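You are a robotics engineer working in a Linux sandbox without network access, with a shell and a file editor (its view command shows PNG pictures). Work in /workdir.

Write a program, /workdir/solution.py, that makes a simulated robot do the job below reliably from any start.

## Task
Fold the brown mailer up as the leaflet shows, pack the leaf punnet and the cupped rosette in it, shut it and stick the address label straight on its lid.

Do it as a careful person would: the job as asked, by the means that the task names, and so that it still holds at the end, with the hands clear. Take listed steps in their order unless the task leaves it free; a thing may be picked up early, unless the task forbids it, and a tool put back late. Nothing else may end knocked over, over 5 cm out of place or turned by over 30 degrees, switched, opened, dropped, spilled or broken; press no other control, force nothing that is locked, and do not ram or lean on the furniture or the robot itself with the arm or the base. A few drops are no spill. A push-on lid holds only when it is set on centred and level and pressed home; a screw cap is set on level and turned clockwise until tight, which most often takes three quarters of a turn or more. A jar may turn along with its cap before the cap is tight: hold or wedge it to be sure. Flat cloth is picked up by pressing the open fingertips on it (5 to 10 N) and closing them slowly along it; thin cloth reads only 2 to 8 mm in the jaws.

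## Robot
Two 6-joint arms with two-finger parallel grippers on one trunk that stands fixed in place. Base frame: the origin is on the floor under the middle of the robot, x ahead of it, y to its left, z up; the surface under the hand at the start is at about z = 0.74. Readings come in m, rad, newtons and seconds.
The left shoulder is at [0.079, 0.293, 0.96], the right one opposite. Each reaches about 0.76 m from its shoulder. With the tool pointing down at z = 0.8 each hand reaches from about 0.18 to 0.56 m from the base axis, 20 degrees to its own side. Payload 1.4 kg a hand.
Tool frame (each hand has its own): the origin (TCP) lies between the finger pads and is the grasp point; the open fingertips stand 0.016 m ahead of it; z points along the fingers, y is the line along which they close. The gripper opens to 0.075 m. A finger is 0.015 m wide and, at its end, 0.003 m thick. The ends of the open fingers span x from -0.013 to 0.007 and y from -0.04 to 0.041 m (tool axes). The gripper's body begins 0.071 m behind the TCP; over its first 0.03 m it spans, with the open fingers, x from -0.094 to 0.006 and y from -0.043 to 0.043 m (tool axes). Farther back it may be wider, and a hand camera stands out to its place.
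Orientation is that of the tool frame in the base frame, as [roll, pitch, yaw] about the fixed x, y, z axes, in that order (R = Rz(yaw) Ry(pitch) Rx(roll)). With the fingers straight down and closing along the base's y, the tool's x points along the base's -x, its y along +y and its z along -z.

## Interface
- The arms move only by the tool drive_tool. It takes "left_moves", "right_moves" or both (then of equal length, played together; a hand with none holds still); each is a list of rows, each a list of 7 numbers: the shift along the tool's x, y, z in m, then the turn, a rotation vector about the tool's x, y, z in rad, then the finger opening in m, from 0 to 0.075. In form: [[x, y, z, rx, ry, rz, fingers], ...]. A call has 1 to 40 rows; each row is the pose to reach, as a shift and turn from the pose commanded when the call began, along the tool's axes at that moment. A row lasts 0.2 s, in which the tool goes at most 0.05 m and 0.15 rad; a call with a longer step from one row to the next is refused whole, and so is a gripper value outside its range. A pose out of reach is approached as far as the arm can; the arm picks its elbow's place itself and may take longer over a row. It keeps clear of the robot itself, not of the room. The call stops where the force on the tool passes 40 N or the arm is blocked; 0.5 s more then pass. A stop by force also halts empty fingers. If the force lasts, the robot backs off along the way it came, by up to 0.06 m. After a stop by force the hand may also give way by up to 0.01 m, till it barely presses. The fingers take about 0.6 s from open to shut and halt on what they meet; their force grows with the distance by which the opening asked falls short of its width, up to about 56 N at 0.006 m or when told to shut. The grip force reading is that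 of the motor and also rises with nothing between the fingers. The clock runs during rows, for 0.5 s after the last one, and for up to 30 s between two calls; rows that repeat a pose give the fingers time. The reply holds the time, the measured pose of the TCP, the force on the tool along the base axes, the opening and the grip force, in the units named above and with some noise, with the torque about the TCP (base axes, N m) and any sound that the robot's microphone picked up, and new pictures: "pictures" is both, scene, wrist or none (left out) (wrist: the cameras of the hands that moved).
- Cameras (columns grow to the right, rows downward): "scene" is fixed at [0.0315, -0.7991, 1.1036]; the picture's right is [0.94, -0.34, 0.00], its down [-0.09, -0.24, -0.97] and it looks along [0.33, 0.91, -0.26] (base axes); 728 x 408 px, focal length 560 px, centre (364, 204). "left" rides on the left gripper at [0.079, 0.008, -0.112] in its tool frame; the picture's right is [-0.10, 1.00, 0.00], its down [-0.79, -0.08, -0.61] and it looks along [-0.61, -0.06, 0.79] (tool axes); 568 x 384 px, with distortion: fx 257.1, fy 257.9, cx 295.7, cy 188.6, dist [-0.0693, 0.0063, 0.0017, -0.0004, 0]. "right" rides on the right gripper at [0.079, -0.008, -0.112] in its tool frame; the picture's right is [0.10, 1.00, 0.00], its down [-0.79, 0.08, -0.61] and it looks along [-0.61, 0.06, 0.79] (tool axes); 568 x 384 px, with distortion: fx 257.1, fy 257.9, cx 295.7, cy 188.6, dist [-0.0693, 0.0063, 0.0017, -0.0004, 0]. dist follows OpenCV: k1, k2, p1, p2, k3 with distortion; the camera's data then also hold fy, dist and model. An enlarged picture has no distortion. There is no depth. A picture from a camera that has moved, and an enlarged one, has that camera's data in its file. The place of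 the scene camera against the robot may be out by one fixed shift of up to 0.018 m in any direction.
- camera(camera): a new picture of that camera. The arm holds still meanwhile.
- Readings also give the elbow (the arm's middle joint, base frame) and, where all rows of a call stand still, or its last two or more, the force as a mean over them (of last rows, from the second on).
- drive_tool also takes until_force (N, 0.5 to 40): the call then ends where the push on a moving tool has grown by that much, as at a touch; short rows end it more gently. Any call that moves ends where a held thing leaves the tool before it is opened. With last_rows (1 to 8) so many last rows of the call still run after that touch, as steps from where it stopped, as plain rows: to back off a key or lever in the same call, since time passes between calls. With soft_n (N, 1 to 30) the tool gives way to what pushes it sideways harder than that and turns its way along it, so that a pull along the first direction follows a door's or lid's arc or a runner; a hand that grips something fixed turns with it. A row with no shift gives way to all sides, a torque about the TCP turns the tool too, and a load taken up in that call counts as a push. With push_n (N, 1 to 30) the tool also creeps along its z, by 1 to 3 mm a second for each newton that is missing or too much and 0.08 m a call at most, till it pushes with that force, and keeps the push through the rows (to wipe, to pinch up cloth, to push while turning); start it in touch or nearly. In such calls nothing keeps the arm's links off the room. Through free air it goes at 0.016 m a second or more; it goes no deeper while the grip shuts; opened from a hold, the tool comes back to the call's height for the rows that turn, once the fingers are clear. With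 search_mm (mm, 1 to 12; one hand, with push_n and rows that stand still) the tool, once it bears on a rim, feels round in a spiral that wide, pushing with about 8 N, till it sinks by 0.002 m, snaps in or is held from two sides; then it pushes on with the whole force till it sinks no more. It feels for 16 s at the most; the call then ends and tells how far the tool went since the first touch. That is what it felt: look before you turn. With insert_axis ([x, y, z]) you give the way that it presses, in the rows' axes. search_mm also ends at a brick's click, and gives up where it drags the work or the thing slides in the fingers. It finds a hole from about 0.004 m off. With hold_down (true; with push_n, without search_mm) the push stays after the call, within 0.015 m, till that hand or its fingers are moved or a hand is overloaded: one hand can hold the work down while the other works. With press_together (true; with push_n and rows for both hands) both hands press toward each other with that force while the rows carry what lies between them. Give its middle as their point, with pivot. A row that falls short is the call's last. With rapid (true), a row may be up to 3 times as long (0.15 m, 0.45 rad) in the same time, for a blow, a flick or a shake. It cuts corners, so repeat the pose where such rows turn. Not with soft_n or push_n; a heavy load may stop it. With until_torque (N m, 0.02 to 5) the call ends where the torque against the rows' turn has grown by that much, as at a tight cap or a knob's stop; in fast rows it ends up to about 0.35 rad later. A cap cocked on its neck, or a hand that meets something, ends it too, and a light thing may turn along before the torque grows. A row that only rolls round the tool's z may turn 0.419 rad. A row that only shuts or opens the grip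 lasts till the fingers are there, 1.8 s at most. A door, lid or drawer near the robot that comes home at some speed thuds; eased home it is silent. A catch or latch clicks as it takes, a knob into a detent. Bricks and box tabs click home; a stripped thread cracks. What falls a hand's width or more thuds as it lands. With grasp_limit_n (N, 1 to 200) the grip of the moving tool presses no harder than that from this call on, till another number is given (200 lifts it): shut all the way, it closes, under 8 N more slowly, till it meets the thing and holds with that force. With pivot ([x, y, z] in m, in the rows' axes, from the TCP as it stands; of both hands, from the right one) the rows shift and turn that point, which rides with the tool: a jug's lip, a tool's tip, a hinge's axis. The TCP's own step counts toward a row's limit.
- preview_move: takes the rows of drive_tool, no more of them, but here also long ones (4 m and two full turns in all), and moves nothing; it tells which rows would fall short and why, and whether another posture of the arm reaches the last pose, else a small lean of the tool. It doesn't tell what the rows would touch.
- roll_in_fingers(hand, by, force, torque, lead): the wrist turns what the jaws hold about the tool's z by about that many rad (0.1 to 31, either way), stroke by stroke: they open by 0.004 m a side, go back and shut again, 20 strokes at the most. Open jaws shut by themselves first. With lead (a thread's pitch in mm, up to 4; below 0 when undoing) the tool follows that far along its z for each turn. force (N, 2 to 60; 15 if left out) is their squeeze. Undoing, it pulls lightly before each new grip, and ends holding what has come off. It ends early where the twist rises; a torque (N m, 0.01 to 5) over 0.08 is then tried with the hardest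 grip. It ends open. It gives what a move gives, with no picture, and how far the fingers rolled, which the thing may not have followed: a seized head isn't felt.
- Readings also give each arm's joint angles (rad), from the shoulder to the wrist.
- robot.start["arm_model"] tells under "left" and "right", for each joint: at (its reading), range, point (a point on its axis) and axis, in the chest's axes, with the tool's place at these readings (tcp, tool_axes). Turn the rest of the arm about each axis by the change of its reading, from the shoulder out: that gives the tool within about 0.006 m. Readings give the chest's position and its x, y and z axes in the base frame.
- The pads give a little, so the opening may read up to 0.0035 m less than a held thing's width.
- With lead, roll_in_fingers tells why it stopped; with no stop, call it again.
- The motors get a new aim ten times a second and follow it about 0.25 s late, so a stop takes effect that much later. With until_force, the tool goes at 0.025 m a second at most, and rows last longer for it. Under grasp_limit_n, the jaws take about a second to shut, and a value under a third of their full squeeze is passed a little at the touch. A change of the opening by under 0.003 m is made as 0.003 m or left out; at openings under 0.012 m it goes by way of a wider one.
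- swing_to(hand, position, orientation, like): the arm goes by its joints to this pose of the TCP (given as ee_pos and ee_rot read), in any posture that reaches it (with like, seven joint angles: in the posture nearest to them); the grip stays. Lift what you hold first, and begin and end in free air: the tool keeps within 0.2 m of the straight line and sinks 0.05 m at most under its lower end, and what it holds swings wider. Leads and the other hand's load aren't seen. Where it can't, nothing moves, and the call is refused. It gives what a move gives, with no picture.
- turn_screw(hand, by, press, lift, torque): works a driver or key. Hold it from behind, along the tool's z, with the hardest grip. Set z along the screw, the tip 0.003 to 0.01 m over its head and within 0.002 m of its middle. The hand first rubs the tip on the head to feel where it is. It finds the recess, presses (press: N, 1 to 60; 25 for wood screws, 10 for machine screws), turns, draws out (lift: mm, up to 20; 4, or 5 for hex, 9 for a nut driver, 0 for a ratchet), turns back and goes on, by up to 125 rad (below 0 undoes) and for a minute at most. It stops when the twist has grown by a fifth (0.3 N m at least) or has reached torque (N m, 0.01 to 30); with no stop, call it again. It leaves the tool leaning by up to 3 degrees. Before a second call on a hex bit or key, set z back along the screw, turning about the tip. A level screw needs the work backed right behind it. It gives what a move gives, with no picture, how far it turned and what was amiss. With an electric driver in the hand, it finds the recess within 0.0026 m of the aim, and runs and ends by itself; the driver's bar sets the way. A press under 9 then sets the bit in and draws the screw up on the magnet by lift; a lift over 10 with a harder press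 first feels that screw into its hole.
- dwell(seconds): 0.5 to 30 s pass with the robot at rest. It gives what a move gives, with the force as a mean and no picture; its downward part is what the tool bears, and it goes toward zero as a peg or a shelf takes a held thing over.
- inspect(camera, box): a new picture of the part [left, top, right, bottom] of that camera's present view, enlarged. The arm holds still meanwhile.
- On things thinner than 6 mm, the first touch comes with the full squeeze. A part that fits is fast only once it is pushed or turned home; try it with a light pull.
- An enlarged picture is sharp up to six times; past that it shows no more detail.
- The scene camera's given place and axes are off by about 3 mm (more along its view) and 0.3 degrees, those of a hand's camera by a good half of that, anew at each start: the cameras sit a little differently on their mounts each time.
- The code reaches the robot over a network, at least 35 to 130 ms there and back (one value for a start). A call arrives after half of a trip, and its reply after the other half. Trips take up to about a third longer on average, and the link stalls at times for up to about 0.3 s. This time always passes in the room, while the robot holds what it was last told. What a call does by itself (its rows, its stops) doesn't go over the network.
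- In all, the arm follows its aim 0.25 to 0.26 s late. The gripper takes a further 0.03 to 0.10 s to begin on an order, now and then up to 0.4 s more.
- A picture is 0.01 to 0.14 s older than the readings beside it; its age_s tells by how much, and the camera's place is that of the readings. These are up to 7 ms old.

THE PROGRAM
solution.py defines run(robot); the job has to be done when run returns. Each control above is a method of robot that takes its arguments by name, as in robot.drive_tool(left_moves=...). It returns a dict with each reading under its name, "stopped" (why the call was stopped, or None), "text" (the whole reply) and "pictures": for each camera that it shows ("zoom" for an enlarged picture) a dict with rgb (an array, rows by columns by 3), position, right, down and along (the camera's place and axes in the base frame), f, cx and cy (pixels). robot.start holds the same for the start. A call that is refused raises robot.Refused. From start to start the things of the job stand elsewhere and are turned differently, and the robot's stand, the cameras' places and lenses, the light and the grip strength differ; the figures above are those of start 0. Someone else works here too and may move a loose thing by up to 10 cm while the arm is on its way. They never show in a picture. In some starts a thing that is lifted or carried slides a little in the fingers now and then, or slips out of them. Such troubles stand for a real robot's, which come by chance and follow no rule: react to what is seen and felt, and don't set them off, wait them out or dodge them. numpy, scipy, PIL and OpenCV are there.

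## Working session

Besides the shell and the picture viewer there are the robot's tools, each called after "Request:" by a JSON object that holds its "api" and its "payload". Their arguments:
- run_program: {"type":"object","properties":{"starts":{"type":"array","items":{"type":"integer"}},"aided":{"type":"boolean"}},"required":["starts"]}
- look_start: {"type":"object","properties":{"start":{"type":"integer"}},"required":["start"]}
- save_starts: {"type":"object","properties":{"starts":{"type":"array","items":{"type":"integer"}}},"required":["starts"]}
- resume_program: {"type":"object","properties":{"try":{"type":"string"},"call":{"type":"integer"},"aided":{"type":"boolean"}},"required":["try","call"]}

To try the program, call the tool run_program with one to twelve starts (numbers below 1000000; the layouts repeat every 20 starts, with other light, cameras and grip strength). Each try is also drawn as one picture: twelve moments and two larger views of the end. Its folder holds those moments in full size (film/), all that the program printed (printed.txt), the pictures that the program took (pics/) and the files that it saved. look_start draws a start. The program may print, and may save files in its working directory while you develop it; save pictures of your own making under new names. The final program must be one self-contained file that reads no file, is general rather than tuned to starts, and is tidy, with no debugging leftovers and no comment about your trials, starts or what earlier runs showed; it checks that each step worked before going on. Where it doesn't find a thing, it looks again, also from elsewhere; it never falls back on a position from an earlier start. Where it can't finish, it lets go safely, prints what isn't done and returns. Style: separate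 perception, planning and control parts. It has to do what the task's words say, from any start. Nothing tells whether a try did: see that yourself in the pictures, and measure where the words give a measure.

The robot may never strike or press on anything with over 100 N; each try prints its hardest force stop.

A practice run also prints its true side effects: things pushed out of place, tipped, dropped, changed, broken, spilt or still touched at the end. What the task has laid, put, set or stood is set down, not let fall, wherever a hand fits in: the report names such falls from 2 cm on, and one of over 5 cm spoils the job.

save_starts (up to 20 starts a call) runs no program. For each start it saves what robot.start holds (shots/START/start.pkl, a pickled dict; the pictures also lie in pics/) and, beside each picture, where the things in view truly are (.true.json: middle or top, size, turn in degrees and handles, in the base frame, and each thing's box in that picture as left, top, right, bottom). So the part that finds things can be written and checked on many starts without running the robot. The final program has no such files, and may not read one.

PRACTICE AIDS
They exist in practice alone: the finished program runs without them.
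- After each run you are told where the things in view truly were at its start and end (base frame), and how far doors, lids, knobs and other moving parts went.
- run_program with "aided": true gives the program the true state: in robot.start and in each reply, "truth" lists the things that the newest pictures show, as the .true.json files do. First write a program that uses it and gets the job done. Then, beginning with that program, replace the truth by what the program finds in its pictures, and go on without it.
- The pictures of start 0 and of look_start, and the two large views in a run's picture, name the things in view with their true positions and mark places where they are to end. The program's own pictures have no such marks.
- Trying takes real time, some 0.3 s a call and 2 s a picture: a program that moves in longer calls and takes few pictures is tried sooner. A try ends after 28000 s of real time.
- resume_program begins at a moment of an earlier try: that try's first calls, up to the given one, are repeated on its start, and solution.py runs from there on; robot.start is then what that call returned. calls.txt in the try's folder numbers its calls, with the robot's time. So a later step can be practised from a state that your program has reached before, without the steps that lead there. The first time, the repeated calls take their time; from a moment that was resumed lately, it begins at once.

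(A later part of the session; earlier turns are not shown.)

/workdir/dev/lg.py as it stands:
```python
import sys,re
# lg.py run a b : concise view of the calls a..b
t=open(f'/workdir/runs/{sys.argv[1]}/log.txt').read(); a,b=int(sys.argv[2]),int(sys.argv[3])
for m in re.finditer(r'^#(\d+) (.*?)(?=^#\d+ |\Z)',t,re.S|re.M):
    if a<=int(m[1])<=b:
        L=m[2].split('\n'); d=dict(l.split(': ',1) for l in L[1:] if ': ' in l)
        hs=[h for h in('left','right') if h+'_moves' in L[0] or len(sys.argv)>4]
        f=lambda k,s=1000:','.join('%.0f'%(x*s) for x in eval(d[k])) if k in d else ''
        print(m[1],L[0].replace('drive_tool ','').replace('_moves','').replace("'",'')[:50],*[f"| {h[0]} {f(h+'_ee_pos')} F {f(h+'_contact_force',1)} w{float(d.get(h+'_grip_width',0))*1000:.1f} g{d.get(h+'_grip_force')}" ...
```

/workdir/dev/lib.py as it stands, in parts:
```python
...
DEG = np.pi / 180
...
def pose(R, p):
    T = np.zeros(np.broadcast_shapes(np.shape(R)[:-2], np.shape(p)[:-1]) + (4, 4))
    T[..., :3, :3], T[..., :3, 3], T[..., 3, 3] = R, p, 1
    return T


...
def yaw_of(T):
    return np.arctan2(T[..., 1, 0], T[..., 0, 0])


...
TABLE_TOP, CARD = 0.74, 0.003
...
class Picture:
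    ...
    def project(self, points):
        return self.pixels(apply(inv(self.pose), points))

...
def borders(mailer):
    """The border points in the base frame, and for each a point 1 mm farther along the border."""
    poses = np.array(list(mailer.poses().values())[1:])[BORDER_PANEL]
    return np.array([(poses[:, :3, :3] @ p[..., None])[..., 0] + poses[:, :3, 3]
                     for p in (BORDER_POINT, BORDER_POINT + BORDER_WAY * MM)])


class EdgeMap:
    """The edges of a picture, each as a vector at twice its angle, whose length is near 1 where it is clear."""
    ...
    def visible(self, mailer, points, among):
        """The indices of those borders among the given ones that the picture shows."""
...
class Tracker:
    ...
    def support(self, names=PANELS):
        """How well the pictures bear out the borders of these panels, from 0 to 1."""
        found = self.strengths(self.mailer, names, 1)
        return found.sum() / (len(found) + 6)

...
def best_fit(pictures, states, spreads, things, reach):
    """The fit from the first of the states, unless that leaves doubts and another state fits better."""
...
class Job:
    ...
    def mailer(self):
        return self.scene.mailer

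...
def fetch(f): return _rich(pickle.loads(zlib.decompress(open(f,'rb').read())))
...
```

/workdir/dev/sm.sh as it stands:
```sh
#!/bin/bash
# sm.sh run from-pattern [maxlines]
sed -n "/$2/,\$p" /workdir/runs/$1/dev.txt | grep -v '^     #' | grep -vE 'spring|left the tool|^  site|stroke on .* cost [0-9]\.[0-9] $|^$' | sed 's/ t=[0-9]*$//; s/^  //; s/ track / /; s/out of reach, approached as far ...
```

```bash
cd /workdir/dev; ./sm.sh 123_start64 '^#[0-9]* pack' 34 210; python3 lg.py 123_start64 622 642 | cut -c1-160; cat ../src/h_goods.py
```

```text
#587 pack 
#587 bring left (390 -40 -80)
#601 r4 s=0.41 F=90 B=90 (387 -43 -0 -80.0) |    
#609 put_in rosette
#611 look rosette 0.03 r=0.51 (426 159 160)
#614 l2 s=0.40 F=90 B=89 (384 -27 1 -79.1) |    
#618 look rosette 0.01 r=0.38 (427 158 46)
#634 l2 s=0.36 F=90 B=90 (386 -23 -0 -78.8) |    
TROUBLE the rosette does not go into the box
#659 r4 s=0.40 F=90 B=90 (386 -44 0 -80.6) |    
#663 put_in rosette
#665 look rosette 0.03 r=0.51 (427 158 -54)
#670 l3 s=0.42 F=90 B=90 (384 -33 2 -79.6) |    
#672 look rosette 0.01 r=0.36 (427 157 141)
#687 l2 s=0.36 F=90 B=90 (385 -24 0 -78.7) |    
TROUBLE the rosette does not go into the box
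#712 r4 s=0.40 F=90 B=90 (388 -43 -0 -79.8) |    
#716 put_in rosette
#718 look rosette 0.03 r=0.51 (425 156 -77)
#721 l2 s=0.42 F=91 B=90 (384 -27 1 -78.8) |    
#723 look rosette 0.01 r=0.38 (425 156 -74)
#736 l2 s=0.36 F=90 B=90 (386 -23 -0 -78.6) |    
TROUBLE the rosette does not go into the box
#762 r4 s=0.43 F=90 B=90 (387 -43 0 -79.9) |    
#766 put_in rosette
#768 look rosette 0.03 r=0.51 (424 155 -77)
#771 l2 s=0.41 F=91 B=90 (384 -27 1 -78.8) |    
#775 look rosette 0.01 r=0.38 (424 155 -118)
#790 l2 s=0.36 F=90 B=90 (386 -23 -0 -78.6) |    
TROUBLE the rosette does not go into the box
#815 r4 s=0.44 F=90 B=90 (387 -43 0 -80.0) |    
#819 put_in rosette
#821 look rosette 0.03 r=0.51 (422 154 -75)
#824 l2 s=0.42 F=91 B=90 (383 -27 1 -78.8) |    
622 {left: 2} | l 416,175,806 F -4,0,0 w75.0 g0.1
623 {left: 2} | l 418,177,806 F -3,-1,0 w75.0 g0.0
624 {left: 8} | l 420,176,770 F -0,-1,1 w75.0 g0.0
625 {left: 2} | l 416,175,769 F 3,-1,-1 w75.0 g0.0
626 {left: 2} | l 414,175,770 F -1,-0,-2 w75.0 g0.1
627 {left: 2} | l 420,173,774 F 1,0,-2 w75.0 g0.0
628 {left: 2} | l 420,175,774 F -2,-1,2 w75.0 g0.0
629 {left: 10, grasp_limit_n: 3} | l 418,176,772 F -2,-0,0 w46.9 g6.2
630 {left: 11} | l 419,176,833 F -0,-0,-1 w46.9 g5.6
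631 {left: 40} | l 324,2,856 F -0,1,1 w46.9 g5.8
632 {left: 1} | l 324,2,856 F 0,0,1 w46.9 g5.9
633 inspect {camera: left, box: 4}
634 inspect {camera: scene, box: 4}
635 {left: 10} | l 370,15,843 F -2,3,0 w46.9 g6.7
636 {left: 2} | l 373,12,846 F 1,-1,-1 w46.9 g6.3
637 {left: 2} | l 371,16,847 F 2,-3,-1 w46.9 g6.1
638 {left: 2} | l 370,17,845 F 3,-5,-1 w46.9 g6.0
639 {left: 2} | l 371,16,845 F 1,-2,-0 w46.9 g6.8
640 {left: 15} | l 369,14,813 F -6,-1,18 w47.1 g4.6
641 {left: 12} | l 369,17,845 F -1,-1,-3 w46.9 g4.0
642 {left: 40} | l 416,176,815 F -1,-1,1 w46.5 g2.7


# ======================================================================
# Planning: the goods
# ======================================================================

class Good:
    """A thing to pack. It stands on the origin of its frame, and the jaws take it across its y axis (mm, N, degrees).

    It is set down with a slight tilt, which keeps the thick part of the outer finger off the side wall.
    """

    def __init__(self, size, symmetry, squeeze, place, tilt, grip, lean):
        self.size, self.squeeze = np.array(size) * MM, squeeze
        low_edge = self.size[1] / 2 * abs(np.sin(tilt * DEG))
        self.place = pose(rot_y(tilt * DEG) @ rot_z(np.pi / 2), [place * MM, 0, CARD / 2 + low_edge])
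        self.grip = tip_pose(rot_y(-lean * DEG) @ DOWN, np.array(grip) * MM)
        self.turns = pose(rot_z(np.arange(symmetry) * 2 * np.pi / symmetry), np.zeros(3))


POISES = tip_pose(rot_y(np.array([5, -5, -15, -25]) * DEG) @ DOWN, 0.05 * Z)
GOODS = {"rosette": Good((48, 48, 23), 24, 3, -36, 12, (0, 0, 8), 34),
         "punnet": Good((85, 52, 17), 2, 4, 27, -10, (-2, 0, 5), 30)}


def choose_poise(good, place, judge):
    """The good's frame, turned as suits the hand; a pose just above it that is as upright as the arm allows; their cost."""
    frames = place @ good.turns
    cost = np.array([judge.cost(frames @ poise, OPEN, {}) + 3 * k for k, poise in enumerate(POISES)])
    cost += sum(judge.cost(shift(height * Z) @ frames @ good.grip, OPEN, {}) for height in (0, 0.06))
    k, turn = np.unravel_index(cost.argmin(), cost.shape)
    return frames[turn], frames[turn] @ POISES[k], cost.min()


def set_in(mailer, good, packed=()):
    """The way of a good down into the box, to the right of those at the `packed` poses, and back out of the flap's way."""
    u = max([good.place[0, 3], *(min(T[0, 3] + 0.06, 0.04) for T in packed)])
    T = shift((u - good.place[0, 3]) * X) @ good.place @ good.grip
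    return [Key(mailer, "base", apply(T, TIP) / MM + (0, v, w), opening=good.size[1] / MM, ways=T[:3, :3])
            for v, w in ((-45, 90), (0, 78), (0, 8), (7, 5), (7, -1))]
```

```bash
cd /workdir/dev; ./sm.sh 123_start68 '^#[0-9]* pack' 36 210; python3 lg.py 123_start68 606 622 | cut -c1-160; cat ../src/l_eye.py
```

```text
#531 pack 
#531 bring left (365 -0 -100)
#542 r2 s=0.46 F=90 B=90 (361 -1 0 -101.2) |    
#550 put_in rosette
#552 look rosette 0.03 r=0.49 (530 301 3)
#555 l2 s=0.50 F=90 B=90 (361 3 -0 -100.7) |    
#558 look rosette 0.01 r=0.36 (532 302 -84)
#573 l2 s=0.50 F=90 B=90 (361 3 0 -100.8) |    
#590 l2 s=0.49 F=90 B=90 (361 2 -0 -101.0) |    
#592 look rosette 0.03 r=0.53 (371 35 153)
#592 put_in punnet
#594 look punnet 0.03 r=0.40 (522 402 -176)
#597 l2 s=0.50 F=89 B=90 (361 3 -0 -100.6) |    
#601 look punnet 0.01 r=0.36 (525 400 -176)
#613 l2 s=0.42 F=90 B=90 (363 2 0 -103.1) |    
TROUBLE the punnet does not go into the box
#629 l2 s=0.49 F=90 B=90 (363 2 -0 -103.2) |    
#633 put_in punnet
#635 look punnet 0.03 r=0.37 (514 402 -176)
#638 l2 s=0.49 F=89 B=90 (363 1 -0 -102.6) |    
#641 look punnet 0.01 r=0.36 (516 402 -176)
#656 l2 s=0.41 F=89 B=90 (363 2 0 -103.1) |    
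TROUBLE the punnet does not go into the box
#672 l2 s=0.49 F=90 B=90 (363 2 -0 -103.2) |    
#676 put_in punnet
#678 look punnet 0.03 r=0.38 (507 404 -175)
#681 l2 s=0.50 F=89 B=90 (363 1 -0 -102.4) |    
#685 look punnet 0.01 r=0.35 (508 404 -175)
#700 l2 s=0.44 F=90 B=90 (364 2 0 -103.2) |    
TROUBLE the punnet does not go into the box
#716 l2 s=0.48 F=90 B=90 (363 2 -0 -103.2) |    
#720 put_in punnet
#722 look punnet 0.03 r=0.35 (501 408 -175)
#725 l2 s=0.49 F=90 B=90 (364 1 -0 -103.3) |    
#729 look punnet 0.01 r=0.34 (502 408 -174)
#741 l2 s=0.42 F=89 B=90 (363 2 0 -103.2) |    
606 {left: 2} | l 530,400,776 F -6,-1,6 w74.8 g0.0
607 {left: 2} | l 532,401,776 F -3,-2,9 w74.6 g0.1
608 {left: 2} | l 532,401,775 F -2,-1,10 w74.6 g0.0
609 {left: 10, grasp_limit_n: 4} | l 533,403,776 F -2,-0,8 w51.5 g4.3
610 {left: 12} | l 530,401,823 F 0,-0,-1 w51.5 g4.9
611 {left: 25} | l 302,-30,852 F 1,0,0 w51.5 g4.8
612 inspect {camera: left, box: 4}
613 inspect {camera: scene, box: 4}
614 {left: 10} | l 353,-37,841 F -2,2,1 w51.5 g4.6
615 {left: 4} | l 354,-37,841 F -2,2,0 w51.5 g4.8
616 {left: 29} | l 526,399,807 F -2,-1,1 w51.5 g4.6
617 {left: 2} | l 527,396,811 F 0,0,-3 w51.5 g4.0
618 {left: 2} | l 530,397,820 F -0,1,-2 w51.5 g4.3
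619 {left: 11} | l 526,398,782 F -2,0,8 w51.5 g4.2
620 {left: 4} | l 528,399,776 F -2,1,8 w57.2 g0.1
621 {left: 11} | l 528,398,832 F -1,0,-2 w57.4 g0.0
622 {left: 4, grasp_limit_n: 200} | l 529,398,834 F 1,0,-2 w75.0 g0.1


# ======================================================================
# Perception: where to look, and keeping the scene up to date
# ======================================================================

VIEW_WAYS = orientation_grid(40, 16, 52 * DEG)
OUTER_SPOTS = [(0.42, 0.32), (0.33, 0.25), (0.5, 0.2), (0.35, 0.45), (0.4, 0.0)]
TRACKING_BEARINGS = [(0.35, -0.25, 1), (1, -0.3, 1), (0, -0.8, 1), (-0.2, 0.2, 1)]
USUAL_SIDE = {"rosette": "left", "punnet": "left", "label": "right"}


class Eye:
    def __init__(self, hands):
        self.hands, self.rig, self.scene = hands, hands.rig, hands.scene
        self.sightings, self.blanks = [], []

    def viewpoints(self, hand, target, distances, above_centre=0.36):
        """Poses of a hand whose camera looks at the target past the fingers, and what each costs."""
        sight = unit([0, -above_centre, 1])
        poses = np.concatenate([tip_pose(VIEW_WAYS, target, apply(self.rig.mounts[hand], sight * d)) for d in distances])
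        judge = self.hands.judge(hand, self.rig[OTHER[hand]].balls() + [0, 0, 0, 0.025])
        over_plinth = (poses @ self.rig.mounts[hand])[:, 0, 3] < 0.19
        return poses, judge.cost(poses, self.rig[hand].width, self.scene.mailer.boxes()) + 20 * over_plinth

    def aim(self, hand, points, distance, bearing=Z):
        """Bring a hand's camera to where it sees the points, from above or from the side of the bearing."""
        points = np.reshape(points, (-1, 3))[::1 + np.size(points) // 90]
        target, arm = (points.min(0) + points.max(0)) / 2, self.rig[hand]
        poses, cost = self.viewpoints(hand, target, [distance, 1.2 * distance])
        cameras, lens = poses @ self.rig.mounts[hand], self.rig.lenses[hand]
        away = cameras[:, :3, 3] - target
        cost += 30 * (1 - away @ unit(bearing) / np.linalg.norm(away, axis=1)) + 0.5 * np.abs(inverse(hand, poses) - arm.joints).max(1)
        own = moved_balls(inv(self.rig.mounts[hand]), np.vstack([hand_balls(hand, arm.width), RAIL_BALLS]))
        for k in np.argsort(cost)[:150]:
            local = apply(inv(cameras[k]), points)
            hidden = (behind_balls(cameras[k, None, :3, 3], points, self.rig[OTHER[hand]].balls())[0] | ~lens.sees(local)
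                      | behind_balls(np.zeros((1, 3)), local, own[own[:, 2] > own[:, 3]])[0])
            cost[k] -= 14 * (1 - hidden.mean())
        if cost.min() > 40:
            raise Trouble(f"the {hand} hand finds no place to look from")
        self.hands.go(hand, poses[cost.argmin()], settle=False)

    def look_down_at(self, hand, target, distance, bearing=Z):
        self.aim(hand, target, distance, bearing)
        return self.rig.look(hand)

    def sight_blank(self, picture):
        """Find the flat blank in a hand's picture, and refit the calibration and the blank's place to it."""
        fit = fit_blank(picture, self.scene.mailer.pose, 3.2 * DEG)
        if not fit.good:
            fit = max((fit_blank(picture, guess, 0) for guess in search_blank(picture)), key=lambda f: f.matched)
        if not fit.good:
            return False
        seen = picture.pose @ fit.pose
        for blanks in [self.blanks] * bool(self.blanks) + [self.blanks + [seen]]:
            sightings = self.sightings + [Sighting(picture, fit, len(blanks) - 1)]
            calibrations, blanks, misfits = calibrate(sightings, blanks)
            if misfits.max() < 12:
                break
        if misfits[-1] > 12:
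            return False
        self.sightings, self.blanks = sightings, list(blanks)
        self.scene.mailer = Mailer(blanks[-1])
        for hand in HANDS:
            self.rig[hand].recalibrate(calibrations[hand])
        return True

    def calibrate_arm(self, hand, count=9):
        """Look at the blank from postures that differ as much as they can."""
        targets = [[0.33, -SIDE[hand] * y, TABLE_TOP] for y in (0.02, -0.08, 0.12)]
        tried, in_sight = [], False
        while sum(s.picture.hand == hand for s in self.sightings) < count:
            if len(tried) > 3 * count:
                raise Trouble(f"the {hand} arm could not be calibrated")
            if not (in_sight or any(self.sight_blank(self.look_down_at(hand, target, 0.33)) for target in targets)):
                raise Trouble("the flat mailer was not found")
            tried.append(self.rig[hand].joints)
            poses, cost = self.viewpoints(hand, apply(self.scene.mailer.pose, [0, 0.03, 0]), [0.25, 0.3], 0.25)
            joints = inverse(hand, poses)
            novelty = np.linalg.norm((joints[:, None] - tried) * [2, 2, 2, 1.5, 1.5, 0.7], axis=2).min(1)
            self.hands.go(hand, poses[np.argmax(np.minimum(novelty, 0.6 * len(tried)) - 0.3 * cost)], settle=False)
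            in_sight = self.sight_blank(self.rig.look(hand))
            tried += [self.rig[hand].joints] * (not in_sight)

    def zoom(self, name, points):
        """A picture of a camera, enlarged to show the points."""
        camera = self.rig.camera(name)
        size = np.array([camera.width, camera.height])
        at = np.clip(camera.project(points), 0, size)
        half = size * np.clip(((at.max(0) - at.min(0) + 16) / size).max(), 0.17, 1) / 2
        middle = np.clip((at.max(0) + at.min(0)) / 2, half, size - half)
        return self.rig.look(name, [*(middle - half), *(middle + half)])

    def place_scene_camera(self):
        blank = self.scene.mailer.pose
        for _ in range(2):
            picture = self.zoom("scene", apply(blank, OUTLINE))
            fit = fit_blank(picture, blank, 1.6 * DEG)
            if fit.good:
                self.rig.lenses["scene"].pose = picture.pose @ place_camera(Sighting(picture, fit, 0), blank)

    def survey(self):
        """Calibrate the arms and the fixed camera on the flat blank, and find the things round it."""
        for hand in HANDS:
            self.hands.park(hand, OPEN)
        for hand in HANDS:
            self.calibrate_arm(hand)
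            self.hands.park(hand)
        self.place_scene_camera()
        self.find_leaflet()
        for name in USUAL_SIDE:
            self.find(name)
        self.find_board()
        self.scene.unexplored.remove("table top")

    def find_board(self):
        """Find the board that the goods stand on."""
        middle = level_pose(*np.mean([self.scene.places[name][:2, 3] for name in GOODS], axis=0), BOARD_TOP, 0)
        picture = self.look_down_at(self.free_hand(middle), middle[:3, 3], 0.33)
        self.scene.places["board"] = LOOKS["board"].search([picture], middle, (0.06, 0.06), np.pi)[0]

    def find_leaflet(self):
        """Find where the leaflet stands; till then the arms keep off the whole far side of the table."""
        pictures = [self.rig.look("scene")]
        for hand in HANDS:
            s = SIDE[hand]
            pictures.append(self.look_down_at(hand, [0.6, -s * 0.05, 0.76], 0.45, [-1, -s * 0.4, 1]))
            self.hands.park(hand)
        T, rating = LOOKS["leaflet"].search(pictures, level_pose(0.68, 0, TABLE_TOP, -np.pi / 2), (0.35, 0.2), 50 * DEG)
        if rating > 0.3:
            self.scene.places["leaflet"] = T
            self.scene.unexplored.remove("far side")

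    def find(self, name):
        """Look for a thing where it was last seen, and then all over the table; tell the hand that is nearest to it."""
        usual = USUAL_SIDE[name]
        spots = [(x, -SIDE[hand] * y) for hand in (usual, OTHER[usual]) for x, y in OUTER_SPOTS]
        last = self.scene.places.get(name)
        if last is not None and self.look_closely(name, last, 0.03):
            return nearest_hand(self.scene.places[name])
        for x, y in ([] if last is None else [last[:2, 3]]) + spots:
            frame = level_pose(x, y, FEEDER_TOP if name == "label" else BOARD_TOP, -np.pi / 2)
            picture = self.look_down_at(self.free_hand(frame), frame[:3, 3], 0.33)
            guess, _ = LOOKS[name].search([picture], frame, (0.27, 0.22), np.pi)
            if self.look_closely(name, guess, 0.012):
                return nearest_hand(self.scene.places[name])
        raise Trouble(f"the {name} was not found")

    def free_hand(self, T):
        """The hand nearest to a pose, with the other one out of its way."""
        hand = nearest_hand(T)
        if np.linalg.norm((self.rig[OTHER[hand]].tip() - T[:3, 3])[:2]) < 0.3:
            self.hands.park(OTHER[hand])
        return hand

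    def look_closely(self, name, guess, reach):
        """Whether the thing lies within reach of the guess; if so, its place is noted."""
        if name in GOODS:
            guess = level_pose(*guess[:2, 3], self.scene.level_at(guess), yaw_of(guess))
        T = self.examine(self.free_hand(guess), name, guess, reach, [Z])
        if T is not None:
            self.scene.places[name] = T
        return T is not None

    def examine(self, hand, name, guess, reach, bearings=(None,), turn=np.pi):
        """The pose of a thing near the guess, as seen from one of the bearings, or from where the hand is; or None."""
        look = LOOKS[name]
        corners = apply(guess, (min(look.radius, 0.075) + reach) * np.c_[(*grid((-1, 1), (-1, 1)), np.zeros(4))])
        for bearing in bearings:
            if bearing is not None:
                self.aim(hand, corners, 0.22, bearing)
            T, rating = look.search([self.zoom(hand, corners)], guess, (reach, reach), turn)
            if rating > 0.17:
                return T
        return None

    def track(self, hand, spreads, reach, others, bearings=TRACKING_BEARINGS):
        """Measure where the mailer is and how it is folded, from as many bearings as it takes (None: from where the hand is).

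        `spreads` tells by how many degrees some creases may be out, and `others` are states that it may be in instead.
        """
        expected, s = self.scene.mailer.placed(self.scene.mailer.site()), SIDE[hand]
        points = borders(expected)[0]
        watched = points[borders_of(["base", "front", "back", *spreads])]
        pictures = []
        for bearing in bearings:
            with contextlib.suppress(Trouble):
                if bearing is not None:
                    self.aim(hand, watched, 0.28, expected.site()[:3, :3] @ np.multiply(bearing, (s, 1, 1)))
            pictures += [self.zoom(camera, points) for camera in ([hand] if pictures else [hand, "scene"])]
            tracker = best_fit(pictures, [expected, *others], spreads, self.scene.things(), reach)
            if tracker.sure():
                break
        if tracker.support() < 0.3:
            raise Trouble("the mailer is not where it was expected")
        self.scene.mailer = tracker.mailer


def nearest_hand(T):
    return "left" if T[1, 3] > 0 else "right"
```

```bash
cd /workdir/dev; cat t9.py; python3 t9.py ../runs/123_start64/tr_0634.pkz ../runs/123_start64/tr_0614.pkz; grep -E "track|blank" ../runs/123_start64/dev.txt | head -34 | sed -E 's/ (l|r)?[A-Za-z]+=-?[0-9]+//g' | awk '{printf "%s %s %s %s %s %s %s; ", $1,$3,$4,$5,$6,$7,$8}'; cat ../src/d_track.py
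```

```text
from lib import *
import glob,time,sys
def differ(M,t,names):
    d=untwist(inv(t.pose)@M.pose); k={v:SHORT[n] for n,v in LONG.items()}
    a={k[n]:(M.angles[n]-t.angles[n])/DEG for n in names}
    return '%.1f %.1f %.1f° '%(*d[:2]*1000,d[5]/DEG)+' '.join(f'{n}{x:+.0f}' for n,x in a.items() if abs(x)>1.5)
if __name__=='__main__':
  for f in sys.argv[1:]:
    pics,exp,spr,things,a,t,seen=fetch(f)
    if not isinstance(exp,list): exp,a=[exp.placed(exp.site())],a[0]
    for p in pics: p.depth=p.depth.astype(np.float32)
    print(f[8:],show(t))
    for n in range(2,len(pics)+1):
        t0=time.time(); tr=best_fit(pics[:n],exp,spr,things,a)
        print('   ',n,'%.0fs s%.2f'%(time.time()-t0,tr.support()),'SURE' if tr.sure() else [k for k in CREASES if tr.refuted(k)]+[f'{k}:{tr.doubt[k]/DEG:.1f}/{tr.support(family(k)):.2f}' for k in tr.loose if tr.doubt[k]>2.5*DEG or tr.support(family(k))<.28],show(tr.mailer).split('(')[0],'|',differ(tr.mailer,t,[LONG[n] for n in seen if n in LONG]))
        if tr.sure(): break
    ims=[]
    for p in pics:
        im=np.ascontiguousarray(p.rgb[...,::-1]).copy(); e=EdgeMap(p,t.pose[:3,3],things); P=borders(tr.mailer)
        for x,y in p.project(P[0][e.visible(tr.mailer,P,True)]): cv2.circle(im,(int(x),int(y)),1,(0,0,255),-1)
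        ims.append(cv2.resize(im,(568,384)))
    ims+=[ims[0]*0]*(-len(ims)%3); cv2.imwrite('/tmp/tr.png',np.vstack([np.hstack(ims[k:k+3]) for k in range(0,len(ims),3)]))
#81 r2.46 (303 -116 -0 -86.2) |; #89 r3.54 (302 -127 -0 -86.1) |; #110 r3.47 (304 -126 -0 -86.1) |; #129 l3.50 (337 -121 -0 -83.1) |; #157 l3.45 (337 -119 -1 -83.7) |; #186 l5.46 (337 -121 -1 -83.3) |; #210 r3.45 (336 -116 -0 -82.9) |; #236 r5.43 (331 -109 -0 -80.8) |; #260 l3.45 (324 -123 -1 -93.1) |; #275 l3.40 (323 -136 -1 -95.6) |; #292 l3.40 (324 -136 -1 -96.9) |; #302 r4.45 (344 -126 0 -90.3) |; #324 l3.41 (451 -147 0 -70.5) |; #346 l5.40 (449 -150 -0 -70.1) |; #366 l5.37 (448 -148 1 -69.5) |; #381 l5.39 (449 -149 -1 -69.9) |; #425 l5.45 (450 -150 -1 -69.8) |; #445 r4.41 (442 -13 0 -106.1) |; #466 r5.39 (442 -14 -0 -105.7) |; #486 r5.40 (442 -14 -0 -105.2) |; #506 r5.43 (449 -10 1 -105.0) |; #523 r5.39 (444 -5 0 -104.7) |; #538 r5.38 (443 -5 -0 -104.8) |; #587 r5.41 (445 -8 0 -105.1) |; #601 r4.41 (387 -43 -0 -80.0) |; #614 l2.40 (384 -27 1 -79.1) |; #634 l2.36 (386 -23 -0 -78.8) |; #659 r4.40 (386 -44 0 -80.6) |; #670 l3.42 (384 -33 2 -79.6) |; #687 l2.36 (385 -24 0 -78.7) |; #712 r4.40 (388 -43 -0 -79.8) |; #721 l2.42 (384 -27 1 -78.8) |; #736 l2.36 (386 -23 -0 -78.6) |; #762 r4.43 (387 -43 0 -79.9) |; 

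# ======================================================================
# Perception: the partly folded mailer, by the borders of its panels
# ======================================================================

def border_samples(step=0.007):
    """Points round both faces of every panel: the panel, the point, the border's direction, the crease it lies on."""
    names, rows = list(PANELS), []
    for k, (name, panel) in enumerate(PANELS.items()):
        hinged = [other for other in names[1:] if name in (other, PANELS[other].parent)]
        for a, b in zip(panel.outline, np.roll(panel.outline, -1, 0)):
            along, count = unit(b - a), int(np.linalg.norm(b - a) / step)
            inward = np.cross(Z, along) * np.sign(np.cross(Z, along) @ (panel.outline.mean(0) - a))
            for point in a + np.outer((np.arange(count) + 0.5) / max(count, 1), b - a):
                crease = next((names.index(other) for other in hinged if abs(along @ PANELS[other].axis) > 0.99
                               and abs((point - PANELS[other].crease) @ PANELS[other].outward) < 2 * MM), 0)
                rows.append((k, point - Z * CARD / 2, along, crease))
                rows.append((k, point + Z * CARD / 2 + inward * 1.6 * MM * (crease > 0), along, crease))
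    return map(np.array, zip(*rows))


BORDER_PANEL, BORDER_POINT, BORDER_WAY, BORDER_CREASE = border_samples()


def borders_of(names):
    return np.isin(np.array(list(PANELS))[BORDER_PANEL], list(names))


def borders(mailer):
    """The border points in the base frame, and for each a point 1 mm farther along the border."""
    poses = np.array(list(mailer.poses().values())[1:])[BORDER_PANEL]
    return np.array([(poses[:, :3, :3] @ p[..., None])[..., 0] + poses[:, :3, 3]
                     for p in (BORDER_POINT, BORDER_POINT + BORDER_WAY * MM)])


class EdgeMap:
    """The edges of a picture, each as a vector at twice its angle, whose length is near 1 where it is clear."""

    def __init__(self, picture, middle, things):
        self.picture, self.things, self.offset = picture, things, np.zeros(2)
        self.scale = picture.focal[0] / np.linalg.norm(picture.pose[:3, 3] - middle) * MM
        self.width = max(0.9, 0.4 * self.scale)
        image = tint(picture.rgb, self.width) * np.float32([1, 0.6, 0.6])
        dx, dy = (cv2.Sobel(image, cv2.CV_32F, *order) * self.width / 8 for order in ((1, 0), (0, 1)))
        xx, yy, xy = (dx * dx).sum(2), (dy * dy).sum(2), (dx * dy).sum(2)
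        strongest = cv2.dilate(xx + yy, np.ones((2 * round(1.6 * self.width) + 1,) * 2, np.uint8))
        self.fields = {0: np.dstack([xx - yy, 2 * xy]) / (strongest + 0.011 ** 2)[..., None]}
        for blur in (1, 2.5, 5):
            gain = np.hypot(blur * self.scale, self.width) / self.width
            self.fields[blur] = np.tanh(cv2.GaussianBlur(self.fields[0], (0, 0), blur * self.scale) * gain)

    def visible(self, mailer, points, among):
        """The indices of those borders among the given ones that the picture shows."""
        eye, angles = self.picture.pose[:3, 3], np.array(list(mailer.angles.values()))
        sharp = (BORDER_CREASE == 0) | (np.abs(angles[BORDER_CREASE]) > 25 * DEG)
        which = np.flatnonzero(among & sharp & self.picture.sees(apply(inv(self.picture.pose), points[0])))
        rays = points[0, which] - eye
        rays /= np.linalg.norm(rays, axis=1, keepdims=True)
        end_on = np.abs((rays * (points[1] - points[0])[which]).sum(1)) > 0.93 * MM
        return which[~end_on & ~Blocks(mailer.boxes() | self.things).cover(eye, points[0, which] - 0.8 * MM * rays)]

    def place(self, points):
        """The pixels of border points, and the directions across the borders."""
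        at, ahead = self.picture.project(points) + self.offset
        across = (ahead - at)[..., ::-1] * [-1, 1]
        return at, across / (np.linalg.norm(across, axis=-1, keepdims=True) + 1e-9)

    def strength(self, at, across, blur):
        field = sample(self.fields[blur], at, 0.0)
        return field[..., 0] * (across[..., 0] ** 2 - across[..., 1] ** 2) + 2 * field[..., 1] * across.prod(-1)


class Tracker:
    """Fits the mailer to pictures, near an expected state.

    `spreads` tells by how many degrees some creases may be out; those with 0 are known for certain.
    """

    def __init__(self, pictures, expected, spreads, things):
        self.mailer = self.expected = expected
        self.loose = [name for name in CREASES if spreads.get(name, 0) > 3]
        self.spreads = {name: (spreads.get(name) or 1.0) * DEG for name in CREASES}
        self.free = [name for name in CREASES if spreads.get(name) != 0]
        self.maps = [EdgeMap(picture, expected.pose[:3, 3], things) for picture in pictures]

    def fit(self, reach, turn):
        """Search within `reach` and the angle `turn` of the expected pose; tell the best fit."""
        self.reach, self.turn = reach, turn
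        self._find_pose()
        best = self._with_angles(self.loose)
        for name in self.free:
            if best.refuted(name) and best.support() > 0.2:
                trial = copy.copy(best)
                trial.spreads, trial.loose = best.spreads | {name: 50 * DEG}, [*best.loose, name]
                trial = trial._with_angles([member for member in family(name) if member in trial.loose])
                if trial.rating() > best.rating() + 3 and max(trial.support([name]), trial.support(family(name))) > 0.27:
                    best = trial
        return best

    def strengths(self, mailer, names, blur):
        points, among = borders(mailer), borders_of(names)
        return np.concatenate([edges.strength(*edges.place(points[:, edges.visible(mailer, points, among)]), blur)
                               for edges in self.maps])

    def rating(self):
        return (self.strengths(self.mailer, PANELS, 1) - 0.2).sum()

    def support(self, names=PANELS):
        """How well the pictures bear out the borders of these panels, from 0 to 1."""
        found = self.strengths(self.mailer, names, 1)
        return found.sum() / (len(found) + 6)

    def refuted(self, name):
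        """Whether the borders of a panel should show in the pictures, but do not."""
        return any((0.25 - self.strengths(self.mailer, names, 1)).sum() > 1.5 for names in ([name], family(name)))

    def sure(self):
        """Whether the fit needs no further picture. One side view alone can mistake a panel for its mirror image."""
        surprise = max(max(self.spreads[name] / 3, abs(self.mailer.angles[name] - self.expected.angles[name])) for name in CREASES)
        return (self.support() > 0.4 and not any(map(self.refuted, self.free)) and (surprise < 9 * DEG or len(self.maps) > 2)
                and all(self.doubt[name] < 2.5 * DEG and self.support(family(name)) > 0.28 for name in self.loose))

    def _find_pose(self):
        points = borders(self.mailer)
        firm = ~borders_of(member for name in self.loose for member in family(name)) | borders_of(["base"])
        reach, turn = self.reach, self.turn
        for blur in [5] * (reach > 0.03) + [2.5]:
            u, v, yaw = grid(*(np.arange(-span, span + 1e-6, by * blur) for span, by in ((reach, 1.6 * MM), (reach, 1.6 * MM), (turn, 0.8 * DEG))))
            moves = self.mailer.site() @ level_pose(u, v, 0, yaw) @ inv(self.mailer.site())
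            ratings = -((u ** 2 + v ** 2) / reach ** 2 + (yaw / turn) ** 2)
            for edges in self.maps:
                which = edges.visible(self.mailer, points, firm)
                for part in np.array_split(which[::1 + len(which) // 240], 1 + len(moves) // 3000):
                    ratings += edges.strength(*edges.place(np.array([apply(moves, p) for p in points[:, part]], np.float32)), blur).sum(1)
            self.mailer = self.mailer.placed(moves[ratings.argmax()] @ self.mailer.pose)
            points, reach, turn = borders(self.mailer), 0.012, 6 * DEG

    def _with_angles(self, names):
        """The better of two fits: each crease is first told by its own panel, or by all that hang on it."""
        trials = [copy.copy(self) for _ in range(1 + any(PANELS[name].parent in names for name in names))]
        for trial, apart in zip(trials, ([], names)):
            for blur, widths, others in ((2.5, (3, 2, 1.5), apart), (1, (1.5, 1, 1, 0.7, 0.7), [])):
                for name in names:
                    trial._find_angle(name, blur, others)
                for width in widths:
                    trial._polish(width)
        return max(trials, key=Tracker.rating)

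    def _find_angle(self, name, blur, others):
        later = [member for other in others if other in family(name)[1:] for member in family(other)]
        names = [member for member in family(name) if member not in later]
        lever = max((PANELS[member].outline - PANELS[name].crease).dot(PANELS[name].outward).max() for member in names)
        spread = self.spreads[name]
        middle, span = (self.expected.angles[name], 2.6 * spread) if blur > 2 else (self.mailer.angles[name], min(spread, 12 * DEG))
        angles = middle + np.arange(-span, span, 1.5 * blur * MM / lever)
        tried = [self.mailer.folded(**{name: angle / DEG}) for angle in np.unique(np.clip(angles, -70 * DEG, 165 * DEG))]
        self.mailer = max(tried, key=lambda mailer: (self.strengths(mailer, names, blur) - 0.2).sum()
                          - 0.8 * ((mailer.angles[name] - self.expected.angles[name]) / spread) ** 2)

    def _changed(self, x):
        angles = {name: self.mailer.angles[name] + by for name, by in zip(self.spreads, x[6:])}
        return Mailer(self.mailer.pose @ twist(x[:6]), angles)

    def _polish(self, width):
        """One step that draws each border toward the edges within about `width` mm of it."""
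        size, points = 6 + len(self.spreads), borders(self.mailer)
        nudged = np.array([borders(self._changed(1e-4 * e))[0] for e in np.eye(size)])
        astray = np.r_[untwist(inv(self.expected.pose) @ self.mailer.pose), [self.mailer.angles[n] - self.expected.angles[n] for n in self.spreads],
                       np.ravel([edges.offset for edges in self.maps])]
        spread = np.r_[self.reach, self.reach, 0.8 * MM, 0.8 * DEG, 0.8 * DEG, self.turn, list(self.spreads.values()),
                       np.repeat([0.8 * edges.scale for edges in self.maps], 2)]
        rows, targets = [np.diag(1 / spread)], [-astray / spread]
        for k, edges in enumerate(self.maps):
            which = edges.visible(self.mailer, points, True)
            at, across = edges.place(points[:, which])
            steps = np.linspace(-2.5, 2.5, 21) * width * edges.scale
            pull = np.maximum(edges.strength(at[:, None] + steps[:, None] * across[:, None], across[:, None], 0), 0) ** 2
            pull *= np.exp(-0.5 * np.linspace(-2.5, 2.5, 21) ** 2) * (steps[1] - steps[0]) / edges.width
            weight = np.sqrt(pull.sum(1) / (pull.sum(1) + 0.3)) / (2.5 * width * edges.scale)
            slopes = np.zeros((len(which), len(spread)))
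            slopes[:, :size] = ((edges.picture.project(nudged[:, which]) + edges.offset - at) * across).sum(2).T / 1e-4
            slopes[:, size + 2 * k:size + 2 * k + 2] = across
            rows.append(slopes * weight[:, None])
            targets.append(weight * (pull @ steps) / (pull.sum(1) + 1e-6))
        A = np.vstack(rows)
        covariance = inv(A.T @ A)
        step = covariance @ A.T @ np.concatenate(targets)
        self.doubt = dict(zip(["u", "v", "w", "pitch", "roll", "yaw", *self.spreads], np.sqrt(np.diag(covariance))))
        self.mailer = self._changed(step[:size])
        for edges, by in zip(self.maps, step[size:].reshape(-1, 2)):
            edges.offset = edges.offset + by


def best_fit(pictures, states, spreads, things, reach):
    """The fit from the first of the states, unless that leaves doubts and another state fits better."""
    fits = []
    for state in states:
        fits.append(Tracker(pictures, state, spreads, things).fit(reach, max(8 * DEG, 4 * reach)))
        if fits[-1].sure():
            break
    return max(fits, key=Tracker.rating)Traceback (most recent call last):
  File "/workdir/dev/t9.py", line 12, in <module>
    print(f[8:],show(t))
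                ~~~~^^^
  File "/workdir/dev/lib.py", line 3239, in show
    k={v:SHORT[n] for n,v in LONG.items()}; w=M.pose[:3,2]@rot_z(yaw_of(M.pose))
                                              ^^^^^^
AttributeError: 'NoneType' object has no attribute 'pose'
```

```bash
cd /workdir/dev; cat > t10.py <<'EOF'
from lib import *
import glob,time,sys
# t10.py tr.pkz ... : unaided tracks; each picture fitted alone, and the joint fit drawn
ims=[]
for f in sys.argv[1:]:
    pics,exp,spr,things,a,t,seen=fetch(f)
    for p in pics: p.depth=p.depth.astype(np.float32)
    tr=best_fit(pics,exp,spr,things,a); ps=lambda M:'(%.0f %.0f %.0f %.1f)'%(*M.pose[:2,3]*1000,(M.pose[2,3]-TABLE_TOP)*1000,yaw_of(M.pose)/DEG)
    print(f[8:],'exp',ps(exp[0]),'joint',ps(tr.mailer),'%.2f'%tr.support(),end=' | ')
    for p in pics:
        one=best_fit([p],exp[:1],spr,things,max(a,0.03)); print(getattr(p,'hand',None),ps(one.mailer),'%.2f'%one.support(),end=' ')
        im=np.ascontiguousarray(p.rgb[...,::-1]).copy(); e=EdgeMap(p,tr.mailer.pose[:3,3],things); P=borders(tr.mailer)
        for x,y in p.project(P[0][e.visible(tr.mailer,P,True)]): cv2.circle(im,(int(x),int(y)),1,(0,0,255),-1)
        ims.append(cv2.resize(im,(568,384)))
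    print()
ims=ims[:6]; ims+=[ims[0]*0]*(-len(ims)%2); cv2.imwrite('/tmp/tr.png',np.vstack([np.hstack(ims[k:k+2]) for k in range(0,len(ims),2)]))
EOF
R=../runs/123_start64; python3 t10.py $R/tr_0634.pkz $R/tr_0614.pkz $R/tr_0601.pkz $R/tr_0081.pkz $R/tr_0129.pkz $R/tr_0275.pkz $R/tr_0425.pkz; cat ../src/c_cam.py | sed -n 1,5p; grep -n "def calibrate" -A48 ../src/d_flat.py
```

```text
123_start64/tr_0634.pkz exp (384 -27 1 -79.1) joint (386 -23 1 -78.8) 0.36 | left (388 -45 2 -80.8) 0.50 None (384 -27 2 -78.8) 0.56 
123_start64/tr_0614.pkz exp (387 -43 1 -80.0) joint (384 -27 2 -79.1) 0.40 | left (387 -44 1 -80.3) 0.55 None (385 -26 2 -78.9) 0.55 
123_start64/tr_0601.pkz exp (390 -40 1 -80.0) joint (387 -43 1 -80.0) 0.41 | right (387 -43 1 -80.1) 0.51 None (384 -27 2 -78.7) 0.56 right (388 -42 1 -80.3) 0.50 right (387 -43 1 -79.9) 0.52 
123_start64/tr_0081.pkz exp (302 -120 1 -95.0) joint (303 -116 1 -86.2) 0.46 | right (305 -124 2 -86.3) 0.63 None (301 -114 2 -85.1) 0.64 
123_start64/tr_0129.pkz exp (340 -120 1 -80.0) joint (337 -121 1 -83.1) 0.50 | left (337 -122 1 -83.0) 0.59 None (334 -109 2 -81.8) 0.56 left (337 -121 1 -83.1) 0.59 
123_start64/tr_0275.pkz exp (324 -123 1 -93.1) joint (323 -136 1 -95.6) 0.40 | left (323 -137 2 -95.9) 0.44 None (320 -121 2 -94.7) 0.51 left (324 -134 2 -95.5) 0.45 
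123_start64/tr_0425.pkz exp (449 -150 1 -69.9) joint (450 -150 1 -69.8) 0.45 | left (450 -150 1 -69.5) 0.50 None (448 -134 2 -68.1) 0.51 left (449 -153 0 -68.6) 0.46 left (450 -150 1 -70.0) 0.49 left (449 -150 1 -70.0) 0.54 

# ======================================================================
# Perception: cameras
# ======================================================================

157:def calibrate(sightings, blanks):
158-    """Fit both arms' calibrations and the blank's pose at each stay; also tell the misfit of each sighting."""
159-    size = len(Calibration.PRIOR)
160-    table = {hand: [np.array(column) for column in zip(*(
161-        (k, s.picture.joints, s.picture.sense, s.picture.load, s.picture.mount, inv(s.blank), s.whiten, s.stay)
162-        for k, s in enumerate(sightings) if s.picture.hand == hand))] for hand in HANDS}
163-    blanks = np.array(blanks)
164-
165-    def unpack(x):
166-        arms = {hand: Calibration(hand, Calibration.PRIOR + Calibration.SPREAD * x[k * size:(k + 1) * size])
167-                for k, hand in enumerate(HANDS)}
168-        dx, dy, turn = x[2 * size:].reshape(3, -1)
169-        return arms, level_pose(blanks[:, 0, 3] + 0.1 * dx, blanks[:, 1, 3] + 0.1 * dy,
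170-                                TABLE_TOP + CARD / 2, yaw_of(blanks) + 0.3 * turn)
171-
172-    def errors(x):
173-        arms, moved = unpack(x)
174-        found = np.zeros((len(sightings), 6))
175-        for hand in filter(table.get, HANDS):
176-            k, joints, sense, load, mount, seen, whiten, stay = table[hand]
177-            cameras = arms[hand].tool(joints, sense, load) @ arms[hand].mount_error @ mount
178-            found[k] = (whiten @ untwist(inv(cameras) @ moved[stay] @ seen)[..., None])[..., 0]
179-        return found
180-
181-    def residuals(x):
182-        found = errors(x)
183-        return np.r_[x, (found / (1 + (found ** 2).sum(1, keepdims=True) / 40) ** 0.25).ravel()]
184-
185-    x = least_squares(residuals, np.zeros(2 * size + 3 * len(blanks)), max_nfev=25).x
186-    return *unpack(x), np.linalg.norm(errors(x), axis=1)
187-
188-
189-def place_camera(sighting, blank):
190-    """The correction to the pose of the fixed camera, in its own frame, that makes it see the blank where it is."""
191-    spread = np.array([12 * MM] * 3 + [0.3 * DEG] * 3)
192-
193-    def residuals(x):
194-        seen = inv(sighting.picture.pose @ twist(x * spread)) @ blank
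195-        return np.r_[x, sighting.whiten @ untwist(seen @ inv(sighting.blank))]
196-
197-    return twist(least_squares(residuals, np.zeros(6)).x * spread)
```

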